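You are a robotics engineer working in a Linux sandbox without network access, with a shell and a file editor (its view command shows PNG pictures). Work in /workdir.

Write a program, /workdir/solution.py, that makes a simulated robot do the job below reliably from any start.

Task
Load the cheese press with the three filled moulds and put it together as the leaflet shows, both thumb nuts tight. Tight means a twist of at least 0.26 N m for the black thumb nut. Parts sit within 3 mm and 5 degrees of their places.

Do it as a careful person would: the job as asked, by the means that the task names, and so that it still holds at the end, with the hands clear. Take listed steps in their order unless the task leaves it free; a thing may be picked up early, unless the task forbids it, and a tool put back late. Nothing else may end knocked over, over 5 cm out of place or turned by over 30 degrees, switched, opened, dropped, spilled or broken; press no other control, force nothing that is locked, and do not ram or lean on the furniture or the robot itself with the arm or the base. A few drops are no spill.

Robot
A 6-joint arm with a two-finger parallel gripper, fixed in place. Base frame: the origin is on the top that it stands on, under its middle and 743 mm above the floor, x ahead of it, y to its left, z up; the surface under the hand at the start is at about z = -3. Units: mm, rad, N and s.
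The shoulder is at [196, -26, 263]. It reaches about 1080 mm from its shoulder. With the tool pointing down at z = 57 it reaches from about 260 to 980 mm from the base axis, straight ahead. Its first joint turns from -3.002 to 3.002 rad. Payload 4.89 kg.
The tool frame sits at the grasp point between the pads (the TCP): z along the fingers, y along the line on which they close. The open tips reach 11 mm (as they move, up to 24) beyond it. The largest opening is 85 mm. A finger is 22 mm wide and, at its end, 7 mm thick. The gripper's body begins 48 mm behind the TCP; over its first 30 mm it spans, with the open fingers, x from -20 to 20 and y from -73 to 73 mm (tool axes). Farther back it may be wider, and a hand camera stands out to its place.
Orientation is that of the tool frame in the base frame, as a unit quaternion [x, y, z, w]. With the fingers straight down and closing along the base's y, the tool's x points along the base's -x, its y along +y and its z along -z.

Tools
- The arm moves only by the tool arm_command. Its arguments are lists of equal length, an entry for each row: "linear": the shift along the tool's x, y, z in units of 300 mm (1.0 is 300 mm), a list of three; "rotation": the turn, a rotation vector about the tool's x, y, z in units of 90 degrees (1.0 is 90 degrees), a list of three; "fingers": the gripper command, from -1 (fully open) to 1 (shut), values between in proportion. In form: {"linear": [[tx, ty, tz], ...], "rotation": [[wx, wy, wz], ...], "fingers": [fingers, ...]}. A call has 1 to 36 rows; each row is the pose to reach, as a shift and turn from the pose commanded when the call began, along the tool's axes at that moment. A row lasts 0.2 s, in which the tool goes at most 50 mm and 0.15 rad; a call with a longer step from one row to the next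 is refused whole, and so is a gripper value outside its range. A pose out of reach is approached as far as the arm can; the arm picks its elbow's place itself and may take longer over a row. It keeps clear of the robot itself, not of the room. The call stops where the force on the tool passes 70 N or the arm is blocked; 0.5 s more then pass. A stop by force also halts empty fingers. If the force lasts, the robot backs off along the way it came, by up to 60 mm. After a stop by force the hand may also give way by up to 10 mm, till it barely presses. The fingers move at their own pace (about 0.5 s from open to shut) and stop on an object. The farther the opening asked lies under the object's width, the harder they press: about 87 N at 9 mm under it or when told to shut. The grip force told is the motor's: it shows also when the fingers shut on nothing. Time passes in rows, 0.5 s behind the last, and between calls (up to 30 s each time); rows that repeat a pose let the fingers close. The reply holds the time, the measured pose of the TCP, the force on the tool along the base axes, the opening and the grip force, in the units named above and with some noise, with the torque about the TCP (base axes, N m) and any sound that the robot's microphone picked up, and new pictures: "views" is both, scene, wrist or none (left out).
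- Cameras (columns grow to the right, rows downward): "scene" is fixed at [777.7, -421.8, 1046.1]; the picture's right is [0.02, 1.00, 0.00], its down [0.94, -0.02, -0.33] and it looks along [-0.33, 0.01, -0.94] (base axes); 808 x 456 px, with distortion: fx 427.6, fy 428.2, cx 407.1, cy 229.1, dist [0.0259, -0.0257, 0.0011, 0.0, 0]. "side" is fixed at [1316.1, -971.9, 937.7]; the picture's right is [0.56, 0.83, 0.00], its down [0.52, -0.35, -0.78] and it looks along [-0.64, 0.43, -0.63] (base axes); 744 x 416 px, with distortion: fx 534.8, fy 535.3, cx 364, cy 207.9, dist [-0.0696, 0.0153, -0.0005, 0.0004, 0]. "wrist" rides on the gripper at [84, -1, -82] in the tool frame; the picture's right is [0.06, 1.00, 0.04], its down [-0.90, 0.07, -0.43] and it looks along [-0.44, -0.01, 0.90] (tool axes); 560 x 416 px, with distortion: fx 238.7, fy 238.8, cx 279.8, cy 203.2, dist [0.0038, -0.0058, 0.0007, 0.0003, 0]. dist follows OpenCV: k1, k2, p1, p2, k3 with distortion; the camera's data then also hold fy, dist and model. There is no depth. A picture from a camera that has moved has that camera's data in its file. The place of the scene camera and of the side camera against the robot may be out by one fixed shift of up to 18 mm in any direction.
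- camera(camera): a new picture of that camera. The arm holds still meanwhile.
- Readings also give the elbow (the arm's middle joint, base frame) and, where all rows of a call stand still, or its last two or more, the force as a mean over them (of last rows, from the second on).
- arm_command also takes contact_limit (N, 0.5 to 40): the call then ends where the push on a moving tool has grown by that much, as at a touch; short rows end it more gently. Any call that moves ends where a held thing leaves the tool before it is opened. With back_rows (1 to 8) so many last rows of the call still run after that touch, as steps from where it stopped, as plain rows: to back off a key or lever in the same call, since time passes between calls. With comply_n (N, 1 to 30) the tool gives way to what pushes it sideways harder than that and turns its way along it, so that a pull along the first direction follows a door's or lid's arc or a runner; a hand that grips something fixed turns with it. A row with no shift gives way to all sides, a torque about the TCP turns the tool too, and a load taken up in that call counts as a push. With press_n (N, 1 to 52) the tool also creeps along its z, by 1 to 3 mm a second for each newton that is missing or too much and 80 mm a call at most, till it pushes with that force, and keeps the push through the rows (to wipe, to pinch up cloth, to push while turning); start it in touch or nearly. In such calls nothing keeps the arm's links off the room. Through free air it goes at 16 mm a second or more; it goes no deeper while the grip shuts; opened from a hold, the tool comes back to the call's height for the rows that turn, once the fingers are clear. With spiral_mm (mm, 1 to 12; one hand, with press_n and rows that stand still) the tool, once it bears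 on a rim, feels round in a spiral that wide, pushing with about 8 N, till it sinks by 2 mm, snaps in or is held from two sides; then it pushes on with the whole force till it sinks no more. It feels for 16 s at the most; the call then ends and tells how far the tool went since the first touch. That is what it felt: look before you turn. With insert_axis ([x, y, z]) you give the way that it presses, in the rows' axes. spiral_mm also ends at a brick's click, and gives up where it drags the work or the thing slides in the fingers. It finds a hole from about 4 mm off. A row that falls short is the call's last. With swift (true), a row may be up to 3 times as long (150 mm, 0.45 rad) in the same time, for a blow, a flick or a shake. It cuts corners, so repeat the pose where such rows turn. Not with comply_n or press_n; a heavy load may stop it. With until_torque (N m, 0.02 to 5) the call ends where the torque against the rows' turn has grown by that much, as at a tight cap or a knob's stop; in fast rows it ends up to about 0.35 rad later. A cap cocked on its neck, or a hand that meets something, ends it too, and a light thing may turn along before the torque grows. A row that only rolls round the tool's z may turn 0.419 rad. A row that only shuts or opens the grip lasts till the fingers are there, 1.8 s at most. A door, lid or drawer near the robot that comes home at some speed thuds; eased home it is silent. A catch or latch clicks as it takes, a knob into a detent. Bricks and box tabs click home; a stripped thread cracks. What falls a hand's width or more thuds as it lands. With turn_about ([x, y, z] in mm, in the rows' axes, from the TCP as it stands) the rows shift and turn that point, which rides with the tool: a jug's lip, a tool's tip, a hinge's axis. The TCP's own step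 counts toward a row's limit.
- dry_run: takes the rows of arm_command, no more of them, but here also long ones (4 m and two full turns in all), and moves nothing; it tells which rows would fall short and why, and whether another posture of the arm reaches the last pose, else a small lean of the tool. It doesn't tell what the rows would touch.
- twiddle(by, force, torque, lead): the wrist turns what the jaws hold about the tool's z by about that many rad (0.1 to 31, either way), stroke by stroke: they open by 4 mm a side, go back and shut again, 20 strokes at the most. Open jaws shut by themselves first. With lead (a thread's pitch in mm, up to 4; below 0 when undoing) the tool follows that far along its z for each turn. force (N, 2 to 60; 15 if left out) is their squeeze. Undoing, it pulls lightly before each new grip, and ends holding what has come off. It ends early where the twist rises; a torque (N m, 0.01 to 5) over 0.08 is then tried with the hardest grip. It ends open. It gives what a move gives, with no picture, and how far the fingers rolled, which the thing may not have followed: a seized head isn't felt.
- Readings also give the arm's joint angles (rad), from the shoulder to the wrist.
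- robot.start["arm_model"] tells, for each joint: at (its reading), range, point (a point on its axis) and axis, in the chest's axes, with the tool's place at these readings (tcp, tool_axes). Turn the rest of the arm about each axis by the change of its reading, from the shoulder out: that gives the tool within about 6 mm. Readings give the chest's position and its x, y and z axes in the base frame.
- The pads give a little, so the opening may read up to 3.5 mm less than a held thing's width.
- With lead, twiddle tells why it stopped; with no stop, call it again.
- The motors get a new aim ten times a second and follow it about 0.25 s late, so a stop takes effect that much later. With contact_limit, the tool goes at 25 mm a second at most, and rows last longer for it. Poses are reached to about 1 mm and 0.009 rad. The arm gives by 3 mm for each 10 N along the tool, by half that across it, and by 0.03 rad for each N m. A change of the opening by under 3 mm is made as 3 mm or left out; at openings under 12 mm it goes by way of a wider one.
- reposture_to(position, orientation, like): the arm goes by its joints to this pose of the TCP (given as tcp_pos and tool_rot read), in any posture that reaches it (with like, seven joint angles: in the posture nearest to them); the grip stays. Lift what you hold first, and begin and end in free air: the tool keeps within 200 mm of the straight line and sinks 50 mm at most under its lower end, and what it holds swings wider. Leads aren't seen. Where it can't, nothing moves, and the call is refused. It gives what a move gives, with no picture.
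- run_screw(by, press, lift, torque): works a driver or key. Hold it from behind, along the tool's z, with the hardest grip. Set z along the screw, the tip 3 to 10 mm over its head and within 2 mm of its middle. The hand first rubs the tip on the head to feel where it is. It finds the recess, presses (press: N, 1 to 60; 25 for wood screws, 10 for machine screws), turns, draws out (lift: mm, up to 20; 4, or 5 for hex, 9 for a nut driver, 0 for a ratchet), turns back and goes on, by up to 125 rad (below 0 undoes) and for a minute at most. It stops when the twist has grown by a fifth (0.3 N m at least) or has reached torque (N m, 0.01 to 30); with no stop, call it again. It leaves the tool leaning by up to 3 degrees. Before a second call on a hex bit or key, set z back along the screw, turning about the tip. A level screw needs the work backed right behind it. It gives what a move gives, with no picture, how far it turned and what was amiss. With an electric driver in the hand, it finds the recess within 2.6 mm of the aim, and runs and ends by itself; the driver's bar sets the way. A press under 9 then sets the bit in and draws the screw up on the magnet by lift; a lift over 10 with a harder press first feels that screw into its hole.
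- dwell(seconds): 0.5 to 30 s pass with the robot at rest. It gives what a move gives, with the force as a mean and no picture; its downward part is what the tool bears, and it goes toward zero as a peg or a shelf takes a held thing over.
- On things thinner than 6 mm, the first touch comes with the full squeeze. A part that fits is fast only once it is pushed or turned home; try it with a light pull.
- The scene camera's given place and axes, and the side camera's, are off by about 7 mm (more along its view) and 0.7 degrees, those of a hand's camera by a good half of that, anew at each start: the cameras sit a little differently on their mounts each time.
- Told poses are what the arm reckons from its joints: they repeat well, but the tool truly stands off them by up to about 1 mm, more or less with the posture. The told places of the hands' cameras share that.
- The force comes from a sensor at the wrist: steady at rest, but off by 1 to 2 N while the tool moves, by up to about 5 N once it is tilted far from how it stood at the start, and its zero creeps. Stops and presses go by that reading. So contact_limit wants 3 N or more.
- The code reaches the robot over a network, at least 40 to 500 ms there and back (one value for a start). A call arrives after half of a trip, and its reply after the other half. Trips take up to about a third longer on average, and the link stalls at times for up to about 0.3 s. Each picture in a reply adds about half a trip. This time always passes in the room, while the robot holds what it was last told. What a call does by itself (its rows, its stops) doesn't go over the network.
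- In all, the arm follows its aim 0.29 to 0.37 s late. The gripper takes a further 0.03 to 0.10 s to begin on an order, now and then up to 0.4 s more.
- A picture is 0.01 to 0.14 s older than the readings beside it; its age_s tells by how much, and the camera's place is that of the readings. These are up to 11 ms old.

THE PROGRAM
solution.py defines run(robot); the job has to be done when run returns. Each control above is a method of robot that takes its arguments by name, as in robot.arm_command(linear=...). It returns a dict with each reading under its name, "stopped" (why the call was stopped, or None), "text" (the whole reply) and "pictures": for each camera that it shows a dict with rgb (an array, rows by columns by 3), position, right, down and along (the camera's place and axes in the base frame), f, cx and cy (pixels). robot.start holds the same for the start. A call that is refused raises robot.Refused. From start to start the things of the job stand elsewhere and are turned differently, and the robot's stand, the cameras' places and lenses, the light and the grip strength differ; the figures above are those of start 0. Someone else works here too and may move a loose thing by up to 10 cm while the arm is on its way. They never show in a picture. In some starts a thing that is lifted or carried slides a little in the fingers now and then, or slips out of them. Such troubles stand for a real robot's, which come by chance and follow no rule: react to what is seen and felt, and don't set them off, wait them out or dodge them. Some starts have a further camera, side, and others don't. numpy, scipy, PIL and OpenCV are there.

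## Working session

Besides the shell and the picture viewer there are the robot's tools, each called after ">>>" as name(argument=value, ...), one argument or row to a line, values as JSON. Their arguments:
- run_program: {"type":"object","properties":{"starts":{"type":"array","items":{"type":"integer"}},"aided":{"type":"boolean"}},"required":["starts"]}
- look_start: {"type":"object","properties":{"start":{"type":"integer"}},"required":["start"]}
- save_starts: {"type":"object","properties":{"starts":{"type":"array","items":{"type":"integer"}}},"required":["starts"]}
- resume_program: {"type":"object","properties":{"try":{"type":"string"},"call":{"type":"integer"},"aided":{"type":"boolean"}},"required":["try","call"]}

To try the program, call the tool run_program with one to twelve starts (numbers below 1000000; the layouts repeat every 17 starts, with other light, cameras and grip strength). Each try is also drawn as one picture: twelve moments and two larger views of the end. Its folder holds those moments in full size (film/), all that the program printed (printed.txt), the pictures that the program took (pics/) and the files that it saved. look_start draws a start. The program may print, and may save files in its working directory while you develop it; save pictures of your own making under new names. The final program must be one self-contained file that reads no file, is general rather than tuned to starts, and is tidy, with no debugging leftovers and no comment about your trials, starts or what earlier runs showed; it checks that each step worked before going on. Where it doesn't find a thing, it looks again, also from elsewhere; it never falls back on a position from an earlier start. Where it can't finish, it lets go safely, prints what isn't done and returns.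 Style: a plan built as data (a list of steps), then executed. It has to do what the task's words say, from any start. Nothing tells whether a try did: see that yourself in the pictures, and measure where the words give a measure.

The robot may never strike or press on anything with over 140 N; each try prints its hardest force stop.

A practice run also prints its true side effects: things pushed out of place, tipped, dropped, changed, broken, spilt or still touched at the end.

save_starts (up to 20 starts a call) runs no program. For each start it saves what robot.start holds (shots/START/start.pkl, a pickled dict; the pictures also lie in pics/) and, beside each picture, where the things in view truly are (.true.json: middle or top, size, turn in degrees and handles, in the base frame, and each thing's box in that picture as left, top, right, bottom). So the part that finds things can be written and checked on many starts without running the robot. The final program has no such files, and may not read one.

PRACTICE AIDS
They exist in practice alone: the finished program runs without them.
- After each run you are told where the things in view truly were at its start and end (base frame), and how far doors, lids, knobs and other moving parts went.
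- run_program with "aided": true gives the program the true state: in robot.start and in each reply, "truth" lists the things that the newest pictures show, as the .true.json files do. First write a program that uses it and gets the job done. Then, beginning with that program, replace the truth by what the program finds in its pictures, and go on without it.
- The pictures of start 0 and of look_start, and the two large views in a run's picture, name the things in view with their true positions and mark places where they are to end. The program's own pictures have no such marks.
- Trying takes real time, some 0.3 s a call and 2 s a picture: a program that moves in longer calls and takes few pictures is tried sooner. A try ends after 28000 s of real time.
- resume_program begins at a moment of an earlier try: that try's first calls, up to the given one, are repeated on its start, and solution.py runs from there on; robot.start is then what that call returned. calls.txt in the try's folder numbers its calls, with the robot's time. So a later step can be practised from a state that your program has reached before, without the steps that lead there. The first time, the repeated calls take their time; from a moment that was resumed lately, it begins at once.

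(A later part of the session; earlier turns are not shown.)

```bash
cd /workdir && wc -l dev/*.py && cat build.sh && cat dev/a_head.py dev/b_arm.py
```

```text
    92 dev/a_head.py
   163 dev/b_arm.py
   268 dev/c_shapes.py
   167 dev/d_see.py
    86 dev/debug.py
    28 dev/e1.py
    39 dev/e2.py
   268 dev/e_find.py
    16 dev/exp1.py
    26 dev/exp2.py
    10 dev/exp3.py
    18 dev/exp_head.py
   380 dev/f_cell.py
   615 dev/g_job.py
    33 dev/load.py
    33 dev/mini.py
  2242 total
#!/bin/bash
cd /workdir; cat dev/[a-z]_*.py > solution.py; [ "$1" = final ] || cat dev/debug.py >> solution.py; python3 -m py_compile solution.py
"""Loads the cheese press and puts it together in the order of its leaflet.

Lengths are in mm. A pose is a 4 x 4 matrix. A part's own frame has its origin in the middle of its
underside and x along its length. All parts share one scale, which is measured on the press base.
"""
import contextlib
import itertools
from collections import namedtuple

import cv2
import numpy as np
from scipy import ndimage
from scipy.spatial import ConvexHull
from scipy.spatial.transform import Rotation

UP = np.array([0.0, 0.0, 1.0])


class Trouble(Exception):
    """A step did not work out. The weight is the share of the step's tries that this uses up."""

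    def __init__(self, message, weight=0.125):
        super().__init__(message)
        self.weight = weight


class OutOfReach(Trouble):
    """The arm cannot get to a pose."""


# ---------------------------------------------------------------------------------------- poses

def pose(at=(0, 0, 0), turn=(0, 0, 0)):
    T = np.eye(4)
    T[:3, :3] = cv2.Rodrigues(np.array(turn, float))[0]
    T[:3, 3] = at
    return T


def upright(at, yaw=0.0):
    return pose(at, (0, 0, yaw))


def hand(at, yaw, lean=0.0):
    """A tool pose with the fingers down and the camera toward yaw; a lean below 0 raises the camera."""
    return upright(at, yaw) @ pose(turn=(0, lean, 0)) @ np.diag([1.0, -1.0, -1.0, 1.0])


def inverse(T):
    out = np.eye(4)
    out[:3, :3] = T[:3, :3].T
    out[:3, 3] = -T[:3, 3] @ T[:3, :3]
    return out


def apply(T, points):
    return np.asarray(points, float) @ T[:3, :3].T + T[:3, 3]


def shifted(T, by):
    out = T.copy()
    out[:3, 3] += by
    return out


def turn_of(T):
    return Rotation.from_matrix(T[:3, :3]).as_rotvec()


def yaw_of(T):
    return np.arctan2(T[1, 0], T[0, 0])


def tilt_of(T):
    return np.arccos(np.clip(T[2, 2], -1, 1))


def wrap(angle, period=2 * np.pi):
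    return (angle + period / 2) % period - period / 2


def norm(v):
    return np.linalg.norm(v, axis=-1)


def unit(v):
    return v / np.maximum(norm(v), 1e-9)[..., None]


def heading(angle):
    return np.stack([np.cos(angle), np.sin(angle), np.zeros_like(angle)], -1)


# ------------------------------------------------------------------------------------------ arm

class Linkage:
    """The arm's links and limits in its elbow-up posture, taken from the robot's own model."""

    def __init__(self, start):
        model = start["arm_model"]
        chest = np.array(start["chest position"], float)
        point, axis = np.array(model["point"]) + chest, np.array(model["axis"])
        side = unit(axis[1])
        self.origin = point[0]
        self.upper = norm(np.cross(point[3] - point[1], side))
        self.fore = norm(np.cross(point[4] - point[3], side))
        self.upper_side, self.fore_side, self.wrist_side = (point[[1, 3, 6]] - point[0]) @ side
        self.wrist = norm(np.cross(point[6] - point[5], axis[6]))
        self.tool = (np.array(model["tcp"]) + chest - point[5]) @ axis[6]
        self.roll_limit = model["range"][6][1] - 0.08

    def solve(self, T, spare=8.0):
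        """The last joint's angle and the links as (end, end, radius), or None out of reach."""
        z = T[:3, 2]
        head = T[:3, 3] - self.tool * z
        out = head - self.origin
        if norm(out[:2]) < self.wrist_side + 100:
            return None
        pan = np.arctan2(out[1], out[0]) - np.arcsin(self.wrist_side / norm(out[:2]))
        ahead, side = heading(pan), heading(pan + np.pi / 2)
        if abs(side @ z) > 0.85:
            return None
        back = unit(np.cross(side, z))
        neck = head + self.wrist * back
        x, y = (neck - self.origin) @ ahead, neck[2] - self.origin[2]
        span = np.hypot(x, y)
        if not 150 < span < self.upper + self.fore - spare:
            return None
        lift = np.arctan2(y, x) + np.arccos((self.upper ** 2 + span ** 2 - self.fore ** 2) / (2 * self.upper * span))
        elbow = self.origin + self.upper * (np.cos(lift) * ahead + np.sin(lift) * UP)
        wrist = neck - (self.wrist_side - self.fore_side) * side
        links = [(self.origin + self.upper_side * side, elbow + self.upper_side * side, 62),
                 (elbow + self.upper_side * side, elbow + self.fore_side * side, 66),
                 (elbow + self.fore_side * side, wrist, 48), (wrist - 20 * side, neck, 50),
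                 (neck + 20 * back, head, 50), (head - 20 * z, T[:3, 3] - 135 * z, 42)]
        return np.arctan2(np.cross(back, T[:3, 0]) @ z, back @ T[:3, 0]), links

    def reaches(self, T, spare=8.0):
        state = self.solve(T, spare)
        return state is not None and abs(state[0]) < self.roll_limit

    def line(self, A, B, step):
        """Poses from A to B, turning the way that the last joint allows; None if there is no such way."""
        swing = np.cross(A[:3, 2], B[:3, 2])
        swing = unit(swing) * np.arctan2(norm(swing), A[:3, 2] @ B[:3, 2])
        roll = turn_of(inverse(pose(turn=swing) @ A) @ B)[2]
        first, last = self.solve(A, 0), self.solve(B, 2)
        if last is None or abs(last[0]) > self.roll_limit + 0.05:
            return None
        if first is not None:
            roll += 2 * np.pi * np.round((last[0] - first[0] - roll) / (2 * np.pi))
        way = B[:3, 3] - A[:3, 3]
        count = int(np.ceil(max(norm(way) / step, (norm(swing) + abs(roll)) / 0.14, 1)))
        poses = []
        for share in np.arange(1, count + 1) / count:
            T = pose(turn=share * swing) @ A @ pose(turn=(0, 0, share * roll))
            T[:3, 3] = A[:3, 3] + share * way
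            poses.append(T)
        return poses


def line_distance(points, a, b):
    share = np.clip((points - a) @ (b - a) / ((b - a) @ (b - a)), 0, 1)
    return norm(points - a - share[:, None] * (b - a))


class Arm:
    """Moves the tool and keeps the latest readings.

    T is the measured pose. Rows count from the commanded pose, which no reading tells: aim is its estimate.
    """

    def __init__(self, robot):
        self.robot = robot
        self.linkage = Linkage(robot.start)
        self.fingers = -1.0
        self.note(robot.start)

    def note(self, reply, aim=None):
        self.reply = reply
        self.T = pose(reply["tcp_pos"], Rotation.from_quat(reply["tool_rot"]).as_rotvec())
        self.force = np.array(reply.get("mean force", reply["wrist_force"]), float)
        self.moment = np.array(reply["moment"], float)
        self.opening, self.roll = reply["opening"], reply["joint angles"][6]
        noise = np.repeat([0.35 + 0.15 * norm(self.force), 0.003 + 0.02 * norm(self.moment)], 3)
        slopes = np.eye(6)
        slopes[:3, 3:] = np.cross(np.eye(3), self.T[:3, 3]).T
        slopes /= noise[:, None]
        if aim is None or norm((self.T - aim)[:3, 3]) > 4 + 0.4 * norm(self.force):
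            self.aim, self.certainty = self.T, slopes.T @ slopes
        elif norm((aim - self.aim)[:3, 3]) > 10:
            self.certainty = 0.85 * self.certainty + slopes.T @ slopes
            miss = np.r_[(self.T - aim)[:3, 3], turn_of(self.T @ inverse(aim))] / noise
            self.aim = pose(*np.linalg.solve(self.certainty, slopes.T @ miss).reshape(2, 3)) @ aim
        else:
            self.aim = aim

    def follow(self, poses, opening=None, **options):
        """Runs through the poses, a row each. False if it was stopped or fell short."""
        if opening is not None:
            self.fingers = float(np.clip(1 - opening / 42.5, -1, 1))
        for first in range(0, len(poses), 36):
            rows = [inverse(poses[first - 1] if first else self.aim) @ T for T in poses[first:first + 36]]
            turns = []
            for row in rows:
                turn = turn_of(row)
                other = turn - 2 * np.pi * unit(turn)
                turns.append(other if turns and norm(other - turns[-1]) < norm(turn - turns[-1]) else turn)
            reply = self.robot.arm_command(linear=[(row[:3, 3] / 300).tolist() for row in rows],
                                           rotation=[(turn / (np.pi / 2)).tolist() for turn in turns],
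                                           fingers=[self.fingers] * len(rows), **options)
            goal = self.aim @ pose(rows[-1][:3, 3], turns[-1])
            pressed = "press_n" in options
            self.note(reply, None if reply["stopped"] or pressed else goal)
            if reply["stopped"] or (norm((goal - self.T)[:3, 3]) > 15 and not pressed):
                return False
        return True

    def move(self, *goals, step=40.0, **options):
        poses = [self.aim]
        for goal in goals:
            leg = self.linkage.line(poses[-1], goal, step)
            if leg is None:
                raise OutOfReach("a pose is out of reach")
            poses += leg
        return self.follow(poses[1:] + poses[-1:], **options)

    def shift(self, by, step=40.0, **options):
        count = int(np.ceil(max(norm(np.asarray(by, float)) / step, 1)))
        return self.follow([shifted(self.aim, np.multiply(by, k / count)) for k in range(1, count + 1)], **options)

    def twist(self, angle, step=0.4, advance=0.0, **options):
        shares = np.linspace(0, 1, 2 + int(abs(angle) / step))[1:]
        return self.follow([self.aim @ upright((0, 0, share * advance), share * angle) for share in shares], **options)

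    def rest(self, rows=2, **options):
        return self.follow([self.aim] * rows, **options)

    def grips(self, width):
        """Whether the fingers press on something of that width."""
        return -4.5 < self.opening - width < 3.5 and self.reply["gripper_force"] > 5

    def hides(self, eye, points, T=None):
        """Which points the arm covers, seen from the eye."""
        T = self.T if T is None else T
        state = self.linkage.solve(T, -5)
        links = (state[1] if state else []) + [(T[:3, 3], apply(T, (0, 0, -130)), 65),
                                               (self.linkage.origin * (1, 1, 0), self.linkage.origin, 130)]
        rays = unit(points - eye)
        hidden = np.zeros(len(points), bool)
        for a, b, radius in links:
            for ball in np.linspace(a, b, 2 + int(norm(b - a) / 40)) - eye:
                hidden |= rays @ ball > np.sqrt(max(ball @ ball - (radius + 12) ** 2, 0))
        return hidden
```

```bash
cd /workdir && cat dev/g_job.py
```

```text
# -------------------------------------------------------------------------------------- the job

# x: the place along the base; entry, seat: the heights of a part's underside where it meets its guide and where it rests.
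Step = namedtuple("Step", "action kind x entry seat", defaults=(None, 0.0, 0.0, 0.0))
RECESS, CURD, KNOBS, THREAD = 18.0, 62.5, 100.5, 160.5
LEAD = 1.25 / (2 * np.pi)
SNUG, TIGHT = 0.15, 0.55
LEANS = (-62, 35)

PLAN = (
    [Step("find_press"), Step("find_parts"), Step("fit", BLOCK, 0.0, 15.5, PLATE)]
    + [Step("fit", MOULD, PITCH * k, PLATE + BLOCK.height, RECESS) for k in (0, -1, 1)]
    + [Step("fit", FOLLOWER, PITCH * k, RECESS + MOULD.height, CURD) for k in (0, -1, 1)]
    + [Step("fit", WOOD, 0.0, POST_TOP + 1, KNOBS)]
    + [Step("fit", SPRING, POST_X * k, POST_TOP + 1, KNOBS + WOOD.height) for k in SIGNS]
    + [Step("fit", STEEL, 0.0, POST_TOP + 1, KNOBS + WOOD.height + SPRING.height)]
    + [Step("feel_stack")]
    + [Step("mount", NUT, POST_X * k, POST_TOP + 1, THREAD) for k in SIGNS]
    + [Step("level", NUT, POST_X)]
    + [Step("tighten", NUT, POST_X * k) for k in 2 * SIGNS]
    + [Step("stand_back")]
)

# depth: how far the finger tips go down beside the part; slack: by how much they may fall short of that.
Hold = namedtuple("Hold", "price T width depth slack")
Grip = namedtuple("Grip", Hold._fields + ("opening", "close", "far"))


def has_fallen(thing):
    return not thing.kind.long and tilt_of(thing.T) > np.radians(15)


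def righting(held, width):
    """The price of standing a held part up, and the lean of the hand for it."""
    x, y, z = held.T[:3, 2]
    if abs(y) > 0.7:
        return 70, 0.0
    exact = -np.degrees(np.arctan2(x, -z))
    leans = np.append(np.arange(*LEANS), np.clip(exact, *LEANS))
    left = np.abs(wrap(leans - exact, 360))
    down = np.array([np.sin(np.radians(leans)), 0 * leans, np.cos(np.radians(leans))])
    part = (held.point(held.kind.skin) @ down).max(0)
    depths = [np.maximum(box.low[:, None] * down, box.high[:, None] * down).sum(0) for box in hand_boxes(width)]
    drop, room = depths[0] + 1 - part, np.maximum(part, depths[0]) - np.max(depths[4:], 0)
    prices = (np.where(left > held.kind.rights, 60 + left, 1.2 * left) + 0.1 * np.abs(leans)
              + 4 * np.maximum(drop, 0) + 0.5 * np.maximum(24 - room, 0) ** 2)
    return prices.min(), np.radians(leans[prices.argmin()])


class Job(Cell):
    """The actions of the plan."""

    def __init__(self, robot):
        super().__init__(robot, [step.kind for step in PLAN if step.action == "fit"])
        self.held_seen = self.source = self.grip = self.stack_top = None
        self.misses = []

    # Taking a part

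    def holds_from_above(self, thing):
        kind, scale = thing.kind, thing.scale
        if kind.long:
            yaws, slides = (0, np.pi), np.arange(-40, 41, 10)
        else:
            yaws, slides = np.radians(np.arange(0, 360, 15)), (0,)
        tips = max(kind.tips * scale, 1 if thing.at[2] - self.base.at[2] < 15 * scale else -3)
        pad = 14.0 if kind is MOULD else 8.0
        depth = kind.height * scale - tips
        for lean, yaw, slide in itertools.product(range(0, -51, -5), yaws, slides):
            slant = np.radians(lean)
            height = tips + pad * np.cos(slant) + 11 * abs(np.sin(slant)) * (kind.long or kind is NUT)
            T = (thing.T @ hand(slide * heading(yaw) + height * UP, yaw, slant)
                 @ pose((0, 0, pad - finger_reach(kind.grip * scale))))
            price = (8 - lean if lean else 0) + 0.3 * abs(slide + 20 * (kind is BLOCK))
            yield Hold(price, T, kind.grip * scale, depth, 0.4 * depth - 0.6 * min(tips, 0))

    @staticmethod
    def holds_when_fallen(thing):
        """Across the part's axis, leaning so that it can be stood up; or by its ends, to lay it elsewhere."""
        kind, scale, axis, floor = thing.kind, thing.scale, thing.T[:3, 2], thing.lowest()
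        skin = thing.point(kind.skin)
        for yaw in np.arctan2(axis[1], axis[0]) + np.radians(np.arange(0, 360, 15)):
            along = abs(heading(yaw + np.pi / 2) @ axis)
            ways = (itertools.product(kind.holds, range(LEANS[1], LEANS[0], -5)) if along < 0.1 else
                    itertools.product([(kind.height, kind.height / 2)], (0, -15, -30)) if along > 0.98 else ())
            for (width, height), lean in ways:
                width, spot, slant = width * scale, thing.point(height * UP), np.radians(lean)
                room = (spot[2] - floor - 1 - 11 * abs(np.sin(slant))) / np.cos(slant)
                for pad in {min(room, 8.0), min(room, 3.5)} if room > -2.5 else ():
                    T = hand(spot, yaw, slant) @ pose((0, 0, pad - finger_reach(width)))
                    depth = pad + ((spot - skin) @ T[:3, 2]).max()
                    price = 15 - 1.5 * pad + 0.1 * abs(lean) + righting(thing.moved(inverse(T) @ thing.T), width)[0]
                    yield Hold(price, T, width, depth, 0.55 * depth if along > 0.5 else max(pad - 1, 2.5))

    def plan_grip(self, thing, step):
        """The best hold, with the opening to come with and two poses to look from on the way."""
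        points = self.obstacles(but=thing)
        near = points[norm(points - thing.at) < 260]
        skin, fallen = thing.point(thing.kind.skin), has_fallen(thing)
        misses = [T[:3, 1] for T in self.misses if norm(T[:3, 3] - thing.middle) < 55]
        best = None
        for hold in (self.holds_when_fallen if fallen else self.holds_from_above)(thing):
            T, limit = hold.T, best.price if best else np.inf
            price = hold.price + 45 * sum((T[:3, 1] @ line) ** 2 for line in misses)
            if price >= limit or not self.linkage.reaches(T, 12):
                continue
            close = T @ pose((0, 0, -65))
            far = close if fallen else self.raised(T @ pose((0 if thing.kind.long else -50, 0, -150)), 0)
            if not (self.linkage.reaches(close) and self.linkage.reaches(far, 5)):
                continue
            price += abs(self.linkage.solve(T)[0] - self.arm.roll) + max(self.arm_cost(U, points) for U in (T, close, far))
            if thing.kind is BLOCK and price < limit:
                price += self.plan_seat(thing.moved(inverse(T) @ thing.T), step)[0]
            if fallen:
                wider = skin[np.abs((skin - T[:3, 3]) @ T[:3, 1]) > hold.width / 2 + 3]
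                price += 8 * max(0, 2 - self.gaps(T, hold.width + 6, wider)[0]) ** 2
            for spare, extra in ((18, 0), (12, 3), (7, 10)):
                opening = min(hold.width + spare, WIDE)
                extra += 2 * spare * bool(misses)
                if price + extra < limit:
                    fingers, body = np.min([self.gaps(U, opening, near) for U in (T, T @ pose((0, 0, -25)), close)], 0)
                    total = price + extra + 2 * max(0, 5 - fingers) ** 2 + 0.5 * max(0, 12 - body) ** 2
                    if total < limit:
                        limit, best = total, Grip(total, *hold[1:], opening, close, far)
        if not best:
            raise Trouble(f"the {thing.kind.name} is out of reach")
        return best

    def shows_well(self, thing, view):
        """How well the picture agrees with the part being where it is thought to be."""
        others = [other for other in self.loose + self.fixtures() if norm(other.at - thing.at) > 12 or other.kind is not thing.kind]
        return refine(thing, [view], 0.2, 0.2, 0.002, reaches=(3, 2), others=others).score

    def close_in(self, guess, step):
        """Comes close over an upright part and measures it from two places. None if it is not there."""
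        kind = guess.kind
        self.travel(self.plan_grip(guess, step).far, WIDE)
        far = self.look()
        self.scan(far, guess.at, 170)
        thing = min(self.all_of(kind), key=lambda thing: norm(thing.at - guess.at), default=None)
        if not thing or norm(thing.at - guess.at) > 40:
            return None
        self.travel(self.plan_grip(thing, step).close)
        close = self.look()
        others = [other for other in self.loose + self.fixtures() if other is not thing]
        exact = refine(thing, [far, close], tilt=0.05 if kind.long else 0, reaches=(8, 6, 4, 3, 2, 2), others=others)
        if self.is_odd(exact) or self.shows_well(exact, close) < 0.42:
            exact = self.inspect(thing)
        self.loose.remove(thing)
        return exact

    def approach(self, step):
        """Finds and measures the part of the step's kind that is best taken next; one on the press comes first."""
        kind = step.kind
        for _ in range(5):
            if self.stray is not None or not self.all_of(kind):
                self.hunt(kind)
            if not self.all_of(kind):
                raise Trouble(f"no {kind.name} was found", 0.5)
            guess = min(self.all_of(kind), key=lambda thing: (BASE.bounds.distance(self.base.local(thing.middle)) > 15,
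                                                              self.plan_grip(thing, step).price))
            if self.is_odd(guess):
                thing = self.inspect(guess)
                self.loose.remove(guess)
            else:
                thing = self.close_in(guess, step)
            if thing:
                self.loose.append(thing.settled())
                return self.loose[-1]
            if len(self.all_of(kind)) < self.missing(kind):
                self.stray = guess.at
        raise Trouble(f"the {kind.name} is not where it seemed to be", 0.25)

    def check_there(self, thing):
        if not self.misses and self.shows_well(thing, self.look()) < (0.1 if has_fallen(thing) else 0.22):
            raise Trouble(f"the {thing.kind.name} has moved")

    def reach_for(self, thing, grip):
        """Brings the open fingers down around the part."""
        arm = self.arm
        arm.move(grip.T @ pose((0, 0, -grip.depth - 16)), step=12.0, opening=grip.opening)
        self.check_there(thing)
        if not arm.move(grip.T, step=3.0, contact_limit=6):
            if (inverse(arm.T) @ grip.T)[2, 3] > grip.slack:
                raise Trouble(f"the fingers met something beside the {thing.kind.name}")
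            arm.shift(-(finger_reach(grip.width) - finger_reach(arm.opening) + 0.3) * arm.T[:3, 2])
        self.check_there(thing)

    def take(self, thing, step):
        kind, arm = thing.kind, self.arm
        grip = self.plan_grip(thing, step)
        if norm(turn_of(inverse(arm.T) @ grip.close)) > 0.1 or norm((arm.T - grip.close)[:3, 3]) > 25:
            self.travel(grip.close)
        try:
            self.reach_for(thing, grip)
            arm.rest(opening=grip.width - kind.squeeze)
            if not arm.grips(grip.width):
                raise Trouble(f"the fingers did not close on the {kind.name}")
        except Trouble:
            self.misses.append(grip.T)
            arm.rest(opening=grip.opening)
            arm.move(grip.close, step=15.0)
            raise
        view = self.look()
        if not kind.long and not self.is_odd(thing):
            self.free_spots.append(thing.at)
        self.loose.remove(thing)
        self.source, self.grip, self.misses = thing, grip, []
        self.held = self.centred(thing.moved(inverse(view.tool) @ thing.T))
        self.held_seen = self.see_held(view, self.held, 0.1, (4, 3, 2, 2))
        if not arm.move(self.raised(arm.aim, arm.aim[2, 3] + 16), step=4.0, contact_limit=14):
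            self.misses.append(grip.T)
            self.leave()
            raise Trouble(f"the {kind.name} did not come up")
        arm.move(self.raised(grip.close, grip.T[2, 3] + 50), step=15.0)
        self.check_hold(self.look())

    def topple(self, bar):
        """Pushes over a bar that stands on its edge."""
        points = self.obstacles(but=bar)
        top = bar.middle + (bar.kind.width / 2 * bar.scale - 6 + finger_reach(50)) * UP
        ways = [(hand(top, yaw_of(bar.T) + turn), 40 * sign * bar.T[:3, 2]) for turn in (0, np.pi) for sign in SIGNS]
        T, push = max(ways, key=lambda way: min(self.gaps(shifted(*way), 50, points)) - self.arm_cost(way[0], points))
        self.travel(shifted(T, 30 * UP), 50)
        self.loose.remove(bar)
        self.stray = bar.middle
        if self.arm.move(T, step=3.0, contact_limit=6):
            self.arm.shift(push, step=3.0, contact_limit=8)
        self.let_go()

    @staticmethod
    def centred(held):
        """A part in the tool frame, as the closing pads leave it."""
        if abs(held.T[1, 2]) > 0.7:
            return held
        angle = np.arctan2(held.T[1, 1], held.T[1, 0])
        if held.kind.long:
            angle -= wrap(angle - np.pi / 2, np.pi)
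        pivot = held.point((0, 0, held.kind.face))
        turn = np.cross(held.T[:3, :3] @ heading(angle), (0, 1, 0))
        return held.moved(pose(pivot * (1, 0, 1), turn) @ pose(-pivot) @ held.T)

    @staticmethod
    def see_held(view, held, freedom, reaches, start=(0, 0, 0)):
        """Where the picture shows the held part, in the tool frame; start is a first guess of its slide (x, z, tip)."""
        pads = np.array([0, 0, finger_reach(view.opening) - 8])

        def trial(x):
            return held.moved(pose(pads + x[:3] + (start[0], 0, start[1]), x[3:] + (0, start[2], 0)) @ pose(-pads) @ held.T)

        fit = Fit(held.kind, [view], lambda x, _: inverse(view.T) @ view.tool @ trial(x).matrix,
                  np.multiply((3, 0.5, 3, 0.003, 0.03, 0.005), freedom), reaches)
        seen = trial(fit.x)
        seen.score = fit.support
        return seen

    def check_hold(self, view):
        """Follows a slide of the part in the fingers. True if there was none to be seen."""
        kind = self.held.kind
        if not self.holds_part():
            raise Trouble(f"the {kind.name} has left the fingers")
        if kind in (WOOD, STEEL):
            return True
        same = self.see_held(view, self.held_seen, 0.3, (2, 2))
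        starts = [(0, 0, 0), (0, 4, 0), (0, 9, 0), (4, 0, 0), (-4, 0, 0), (0, 2, 0.1), (0, 2, -0.1)]
        seen = max((self.see_held(view, self.held_seen, 1, (6, 4, 3, 2, 2), start) for start in starts), key=lambda thing: thing.score)
        old, new = (view.project(apply(view.tool, thing.point(kind.skin))) for thing in (self.held_seen, seen))
        if seen.score < same.score + 0.15 or np.percentile(norm(new - old), 80) < 2.5:
            return True
        self.held = self.held.moved(seen.T @ inverse(self.held_seen.T) @ self.held.T)
        self.held_seen = seen
        return False

    def let_go(self):
        arm = self.arm
        arm.rest(opening=min(arm.opening + 10, WIDE))
        self.held = None
        arm.shift(-45 * arm.T[:3, 2], step=15.0)

    def plan_rest(self):
        """The tool pose that stands the held part, as upright as may be, on a spot that was cleared before."""
        if self.held.kind.long:
            return self.source.T @ inverse(self.held.T)
        points, lean = self.obstacles(), righting(self.held, self.grip.width)[1]
        options = []
< truncated lines 287-297 >
... U in poses], 0)
                price = 0.1 * max(0, 30 - room) ** 2 + 2 * max(0, 8 - fingers) ** 2 + 0.5 * max(0, 15 - body) ** 2
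                price += max(self.arm_cost(U, points) for U in poses) + abs(self.linkage.solve(T)[0] - self.arm.roll)
                options.append((price + 0.02 * norm(spot - self.source.at) + number, number, T))
        if not options:
            raise Trouble(f"there is no place to stand the {self.held.kind.name}")
        _, number, T = min(options, key=lambda option: option[0])
        self.free_spots.append(self.free_spots.pop(number))
        return T

    def set_down(self):
        """Stands the held part on the table, to be taken anew."""
        for _ in range(3):
            T = self.plan_rest()
            self.travel(self.raised(T, T[2, 3] + 35))
            if self.check_hold(self.look()):
                break
        if self.arm.move(shifted(T, 13 * UP), step=3.0, contact_limit=6):
            self.arm.move(shifted(T, -8 * UP), step=1.0, contact_limit=4)
        thing = self.held.moved(self.arm.T @ self.held.T)
        if tilt_of(thing.T) < np.radians(thing.kind.rights + 1):
            thing = thing.moved(upright(np.r_[thing.at[:2], thing.lowest()], yaw_of(thing.T)))
        self.loose.append(thing)
        self.let_go()

    def holds_part(self):
        return self.held and self.arm.grips(self.grip.width)

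    def leave(self):
        """Opens the hand, and notes where to look for the part that was in it."""
        if self.held:
            self.stray = apply(self.arm.T, self.held.middle)
        self.let_go()

    def clear(self):
        """Ends whatever went wrong with the hand open and lifted."""
        for _ in range(2):
            if self.holds_part():
                with contextlib.suppress(Trouble):
                    return self.set_down()
        if self.holds_part():
            self.arm.shift(-HIGH * UP, step=3.0, contact_limit=5)
        self.leave()

    # Seating it

    def plan_seat(self, held, step):
        """The price of the best way to hold the part in its seat, and the part's turn on the base for it."""
        points = np.vstack([thing.point(thing.kind.skin) for thing in self.fixtures()])
        opening = held.kind.grip * held.scale + 10
        best = (np.inf, 0.0)
        for turn in (0, np.pi) if held.kind.long else np.radians(np.arange(0, 360, 10)):
            T = self.seat_pose(held, step, turn, step.seat)
            above = self.seat_pose(held, step, turn, step.entry + 25)
            if self.linkage.reaches(T) and self.linkage.reaches(above):
                angle = self.linkage.solve(T)[0]
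                price = 5 * abs(angle + 2) if held.kind is NUT else abs(angle - self.arm.roll)
                price += 4 * max(0, -np.sign(step.x) * T[:3, 0] @ self.base.T[:3, 0])
                if price < best[0]:
                    fingers, body = np.min([self.gaps(U, opening, points) for U in (T, above)], 0)
                    price += self.arm_cost(T, points) + 2 * max(0, 4 - fingers) ** 2 + 0.5 * max(0, 16 - body) ** 2
                    best = min(best, (price, turn))
        return best

    def seat_pose(self, held, step, turn, height):
        return self.base.T @ upright(np.array([step.x, 0, height]) * self.base.scale, turn) @ inverse(held.T)

    def felt(self):
        """The height of the held part's underside on the press."""
        return self.base.local((self.arm.T @ self.held.T)[:3, 3])[2]

    def line_up(self, step):
        """Brings the part over its guide, and gives the tool's pose for just above it."""
        for _ in range(4):
            price, turn = self.plan_seat(self.held, step)
            if price == np.inf:
                raise Trouble(f"the place of the {step.kind.name} is out of reach")
            self.travel(self.seat_pose(self.held, step, turn, step.entry + 22))
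            view = self.look()
            if self.check_hold(view) and self.check_base(view, POSTS if step.kind.long else [(step.x, 0, 0)]):
                break
        return self.seat_pose(self.held, step, turn, step.entry + 9)

    def sink(self, step):
        """Lowers the held part until it bears on something, and gives its height over its seat."""
        legs = [(step.entry - 6, 1.0, 5), (step.seat + 10, 3.0, 10)] if step.entry > step.seat + 22 else []
        for goal, pace, limit in legs + [(step.seat - 10, 1.0, 5)]:
            if not self.arm.shift((goal - self.felt()) * self.base.scale * UP, step=pace, contact_limit=limit):
                break
        if step.kind is not NUT and self.holds_part() and step.seat + 1.2 < self.felt() < max(step.entry - 6, step.seat + 7):
            self.arm.rest(16, press_n=10, insert_axis=(-UP @ self.arm.aim[:3, :3]).tolist())
        if not self.holds_part():
            raise Trouble(f"the {step.kind.name} has left the fingers")
        return self.felt() - step.seat

    def seat(self, step):
        """Sets the part on its guide, further and further off the middle, until it goes in."""
        arm, depth = self.arm, step.entry - step.seat
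        for spacing, count in ((0.6, 6), (0.7, 12), (1.0, 16)):
            over = self.line_up(step)
            for k in range(count):
                arm.move(shifted(over, spacing * np.sqrt(k) * heading(2.4 * k)), step=8.0)
                height = self.sink(step)
                if height > -7 and (self.start_thread() if step.kind is NUT else height < np.clip(depth - 4.3, 1.2, 7)):
                    return
                if not arm.shift((over - arm.aim)[2, 3] * UP, step=3.0, contact_limit=12 + np.clip(arm.force[2], 0, 15)):
                    self.leave()
                    raise Trouble(f"the {step.kind.name} sticks on its way in")
                if height < depth - 8:
                    break
            self.refind_base()
        raise Trouble(f"the {step.kind.name} does not go into its place", 0.25)

    def in_place(self, step):
        return Thing(step.kind, self.base.T @ pose(np.array([step.x, 0, step.seat]) * self.base.scale), self.base.scale)

    def sits(self, thing, step):
        """Whether a part, as it was seen, is in the step's place; a nut may be anywhere on its thread."""
        off = thing.middle - self.in_place(step).middle
        if thing.kind.long and (abs(wrap(yaw_of(thing.T) - yaw_of(self.base.T), np.pi)) > 0.04 or tilt_of(thing.settled().T) > 0.04):
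            return False
        return norm(off[:2]) < 5 and (-12 if thing.kind is NUT else -4.5) < off[2] < 4 and tilt_of(thing.settled().T) < 0.1

    def check_seat(self, step):
        """Looks at the part that was let go, and from all sides if there is a doubt."""
        view = self.look()
        self.check_base(view, [(step.x, 0, 0)])
        seen = refine(self.in_place(step), [view], 1, 2, 0.01, reaches=(4, 3, 2), others=self.fixtures())
        if seen.score > 0.4 and self.sits(seen, step):
            return
        thing = self.inspect(seen)
        if thing and not self.sits(thing, step):
            self.loose.append(thing)
            raise Trouble(f"the {step.kind.name} does not sit in its place")
        if not thing and seen.score < 0.15:
            self.stray = seen.at
            raise Trouble(f"the {step.kind.name} is not in its place")

    def bring(self, step):
        """Brings a part to its place, and tells where it was let go. One that has fallen over is set right first."""
        for _ in range(6):
            thing = self.approach(step)
            if self.sits(thing, step) and step.kind is not BLOCK:
                self.loose.remove(thing)
                return thing
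            if step.kind.long and abs(thing.T[2, 2]) < 0.4:
                self.topple(thing)
                continue
            self.take(thing, step)
            if has_fallen(thing):
                self.set_down()
                continue
            self.seat(step)
            thing, self.held = self.held.moved(self.arm.T @ self.held.T), None
            if step.kind is not NUT:
                self.let_go()
                self.check_seat(step)
            return thing
        raise Trouble(f"the {step.kind.name} does not stay upright")

    def fit(self, step):
        self.bring(step)
        self.fitted[step.kind, step.x] = self.in_place(step)

    # The thumb nuts

    def feel_stack(self):
        """Touches the steel bar, which the nuts have to come down to."""
        top = self.fitted[STEEL, 0].point(STEEL.height * UP)
        self.stack_top = self.feel_top(top)
        if abs(self.stack_top - top[2]) > 6:
            raise Trouble("the parts do not stack up to their height", 0.5)

    def start_thread(self):
        """Turns the nut onto its post. True if it then withstands a light pull."""
        arm = self.arm
        axis = (arm.T @ self.held.T)[:3, 3]
        turns = np.linspace(0, min(self.linkage.roll_limit - 0.3 - arm.roll, 5.0), 37)[1:]
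        arm.follow([upright(axis - (0.8 + LEAD * turn) * UP, -turn) @ pose(-axis) @ arm.aim for turn in turns], until_torque=0.3)
        arm.shift(0.4 * (np.clip(arm.force[2], 0, 15) + 7) * UP, step=1.0)
        arm.rest()
        holds = arm.force[2] < -3.5
        if holds:
            arm.shift(-2.5 * UP)
        return holds

    def move_nut(self, step, by):
        nut = self.fitted[NUT, step.x]
        self.fitted[NUT, step.x] = nut.moved(shifted(nut.T, by))

    def follow_nut(self, step):
        """The closed fingers tell where the nut is along the line on which they close."""
        across = self.arm.T[:3, 1] * (1, 1, 0)
        self.move_nut(step, across * (across @ (self.arm.T[:3, 3] - self.fitted[NUT, step.x].at)))

    def grip_nut(self, step, squeeze=6):
        """Takes a nut on its post anew, with the wrist wound back."""
        arm, width = self.arm, NUT.grip * self.base.scale

        def wound():
            T = hand(self.fitted[NUT, step.x].point((NUT.tips - 2) * UP) + finger_reach(width) * UP, 0)
            return T @ upright((0, 0, 0), 0.15 - self.linkage.roll_limit - self.linkage.solve(T, 0)[0])

        if norm((wound() - arm.T)[:3, 3]) > 20:
            if arm.grips(width):
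                self.let_go()
            for _ in range(3):
                self.travel(shifted(wound(), 45 * UP), width + 12)
                if self.check_base(self.look(), [(step.x, 0, 0)]):
                    break
            if not arm.move(wound(), step=5.0, contact_limit=8):
                self.let_go()
                self.refind_base()
                raise Trouble("the fingers do not get around a thumb nut")
        else:
            arm.rest(1, opening=width + 12)
            back = 0.15 - self.linkage.roll_limit - arm.roll
            arm.move(wound() @ upright((0, 0, 0), -back))
            arm.twist(back)
        arm.rest(1, opening=width - squeeze)
        if not arm.grips(width):
            raise Trouble("the fingers did not close on a thumb nut")
        self.follow_nut(step)

    def screw(self, step, angle, pace):
        """Turns a nut on by the angle, in strokes. False if it came to bear before."""
        arm = self.arm
        while angle > 0.3:
            self.grip_nut(step)
            before = arm.roll
            stroke = min(angle, self.linkage.roll_limit - 0.1 - before)
            free = arm.twist(stroke, pace, 1.5 * LEAD * stroke, until_torque=SNUG)
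            self.move_nut(step, -LEAD * (arm.roll - before) * UP)
            self.follow_nut(step)
            if not free:
                return False
            angle -= stroke
        return True

    def run_down(self, step):
        """Runs a nut down to just over the steel bar: one nut alone would tip the bars."""
        for spare in (3.5, 1, 1, 1, 1):
            self.screw(step, (self.fitted[NUT, step.x].at[2] - self.stack_top - spare) / LEAD, 0.4)
            self.let_go()
            top = self.fitted[NUT, step.x].point(NUT.height * UP)
            self.move_nut(step, (self.feel_top(top) - top[2]) * UP)
            if self.fitted[NUT, step.x].at[2] < self.stack_top + 1.8:
                return
        raise Trouble("a thumb nut does not run down its post", 0.5)

    def mount(self, step):
        """Starts a nut on its post and runs it down."""
        nut, place = self.bring(step), self.in_place(step)
        self.fitted[NUT, step.x] = place.moved(upright(np.r_[nut.at[:2], min(nut.at[2], place.at[2])]))
        try:
            self.run_down(step)
        except Trouble:
            self.stray = self.fitted.pop((NUT, step.x)).at
            raise

    def level(self, step):
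        """Turns the nuts in alternation until one bears, so that the bars stay level."""
        if all(self.screw(step._replace(x=step.x * (-1) ** k), 4.5 if k else 2.2, 0.15) for k in range(12)):
            raise Trouble("the thumb nuts do not come to bear", 0.5)

    def press_yaw(self):
        """How the press is turned, as seen from where the hand is."""
        seen = self.see_base([self.look()], self.base, (5, 4, 3, 2, 2))
        return wrap(yaw_of(seen.T) - yaw_of(self.base.T)) if seen.score > 0.3 else np.nan

    def tighten(self, step):
        """Turns a nut on in small steps, until it resists with the full twist or takes the press along."""
        arm = self.arm
        twists, first = [0.0], np.nan
        for count in range(130):
            angle = 0.02 if max(twists[-3:]) > 1.3 * SNUG or count < 3 else 0.06 if max(twists[-2:]) > 0.08 else 0.15
            if not count or arm.roll + angle > self.linkage.roll_limit:
                self.grip_nut(step, 10)
                arm.shift(-3 * UP)
            arm.twist(angle, 0.1)
            twists.append(arm.moment[2])
            if not arm.grips(NUT.grip * self.base.scale):
                raise Trouble("the fingers came off a thumb nut")
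            if np.mean(twists[-3:]) > TIGHT or twists[-1] > 1.35 * TIGHT:
                break
            if count % 4 == 0 and max(twists[-4:]) > 2.2 * SNUG:
                yaw = self.press_yaw()
                first = yaw if np.isnan(first) else first
                if first - yaw > 0.015:
                    break
        else:
            raise Trouble("a thumb nut does not get tight")
        self.let_go()

    def execute(self, step):
        action, used = getattr(self, step.action), 0.0
        while True:
            try:
                return action(step) if step.kind else action()
            except Trouble as trouble:
                self.clear()
                used += trouble.weight
                if used >= 1:
                    raise


def describe(step):
    return step.action.replace("_", " ") + (f" {step.kind.name}" if step.kind else "")


def run(robot):
    job = Job(robot)
    for number, step in enumerate(PLAN):
        try:
            job.execute(step)
        except (Trouble, robot.Refused) as trouble:
            print(f"Stopped: {trouble}. Not done: {', '.join(map(describe, PLAN[number:]))}.")
            return
    print("The press is loaded and put together, and both thumb nuts are tight.")
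```

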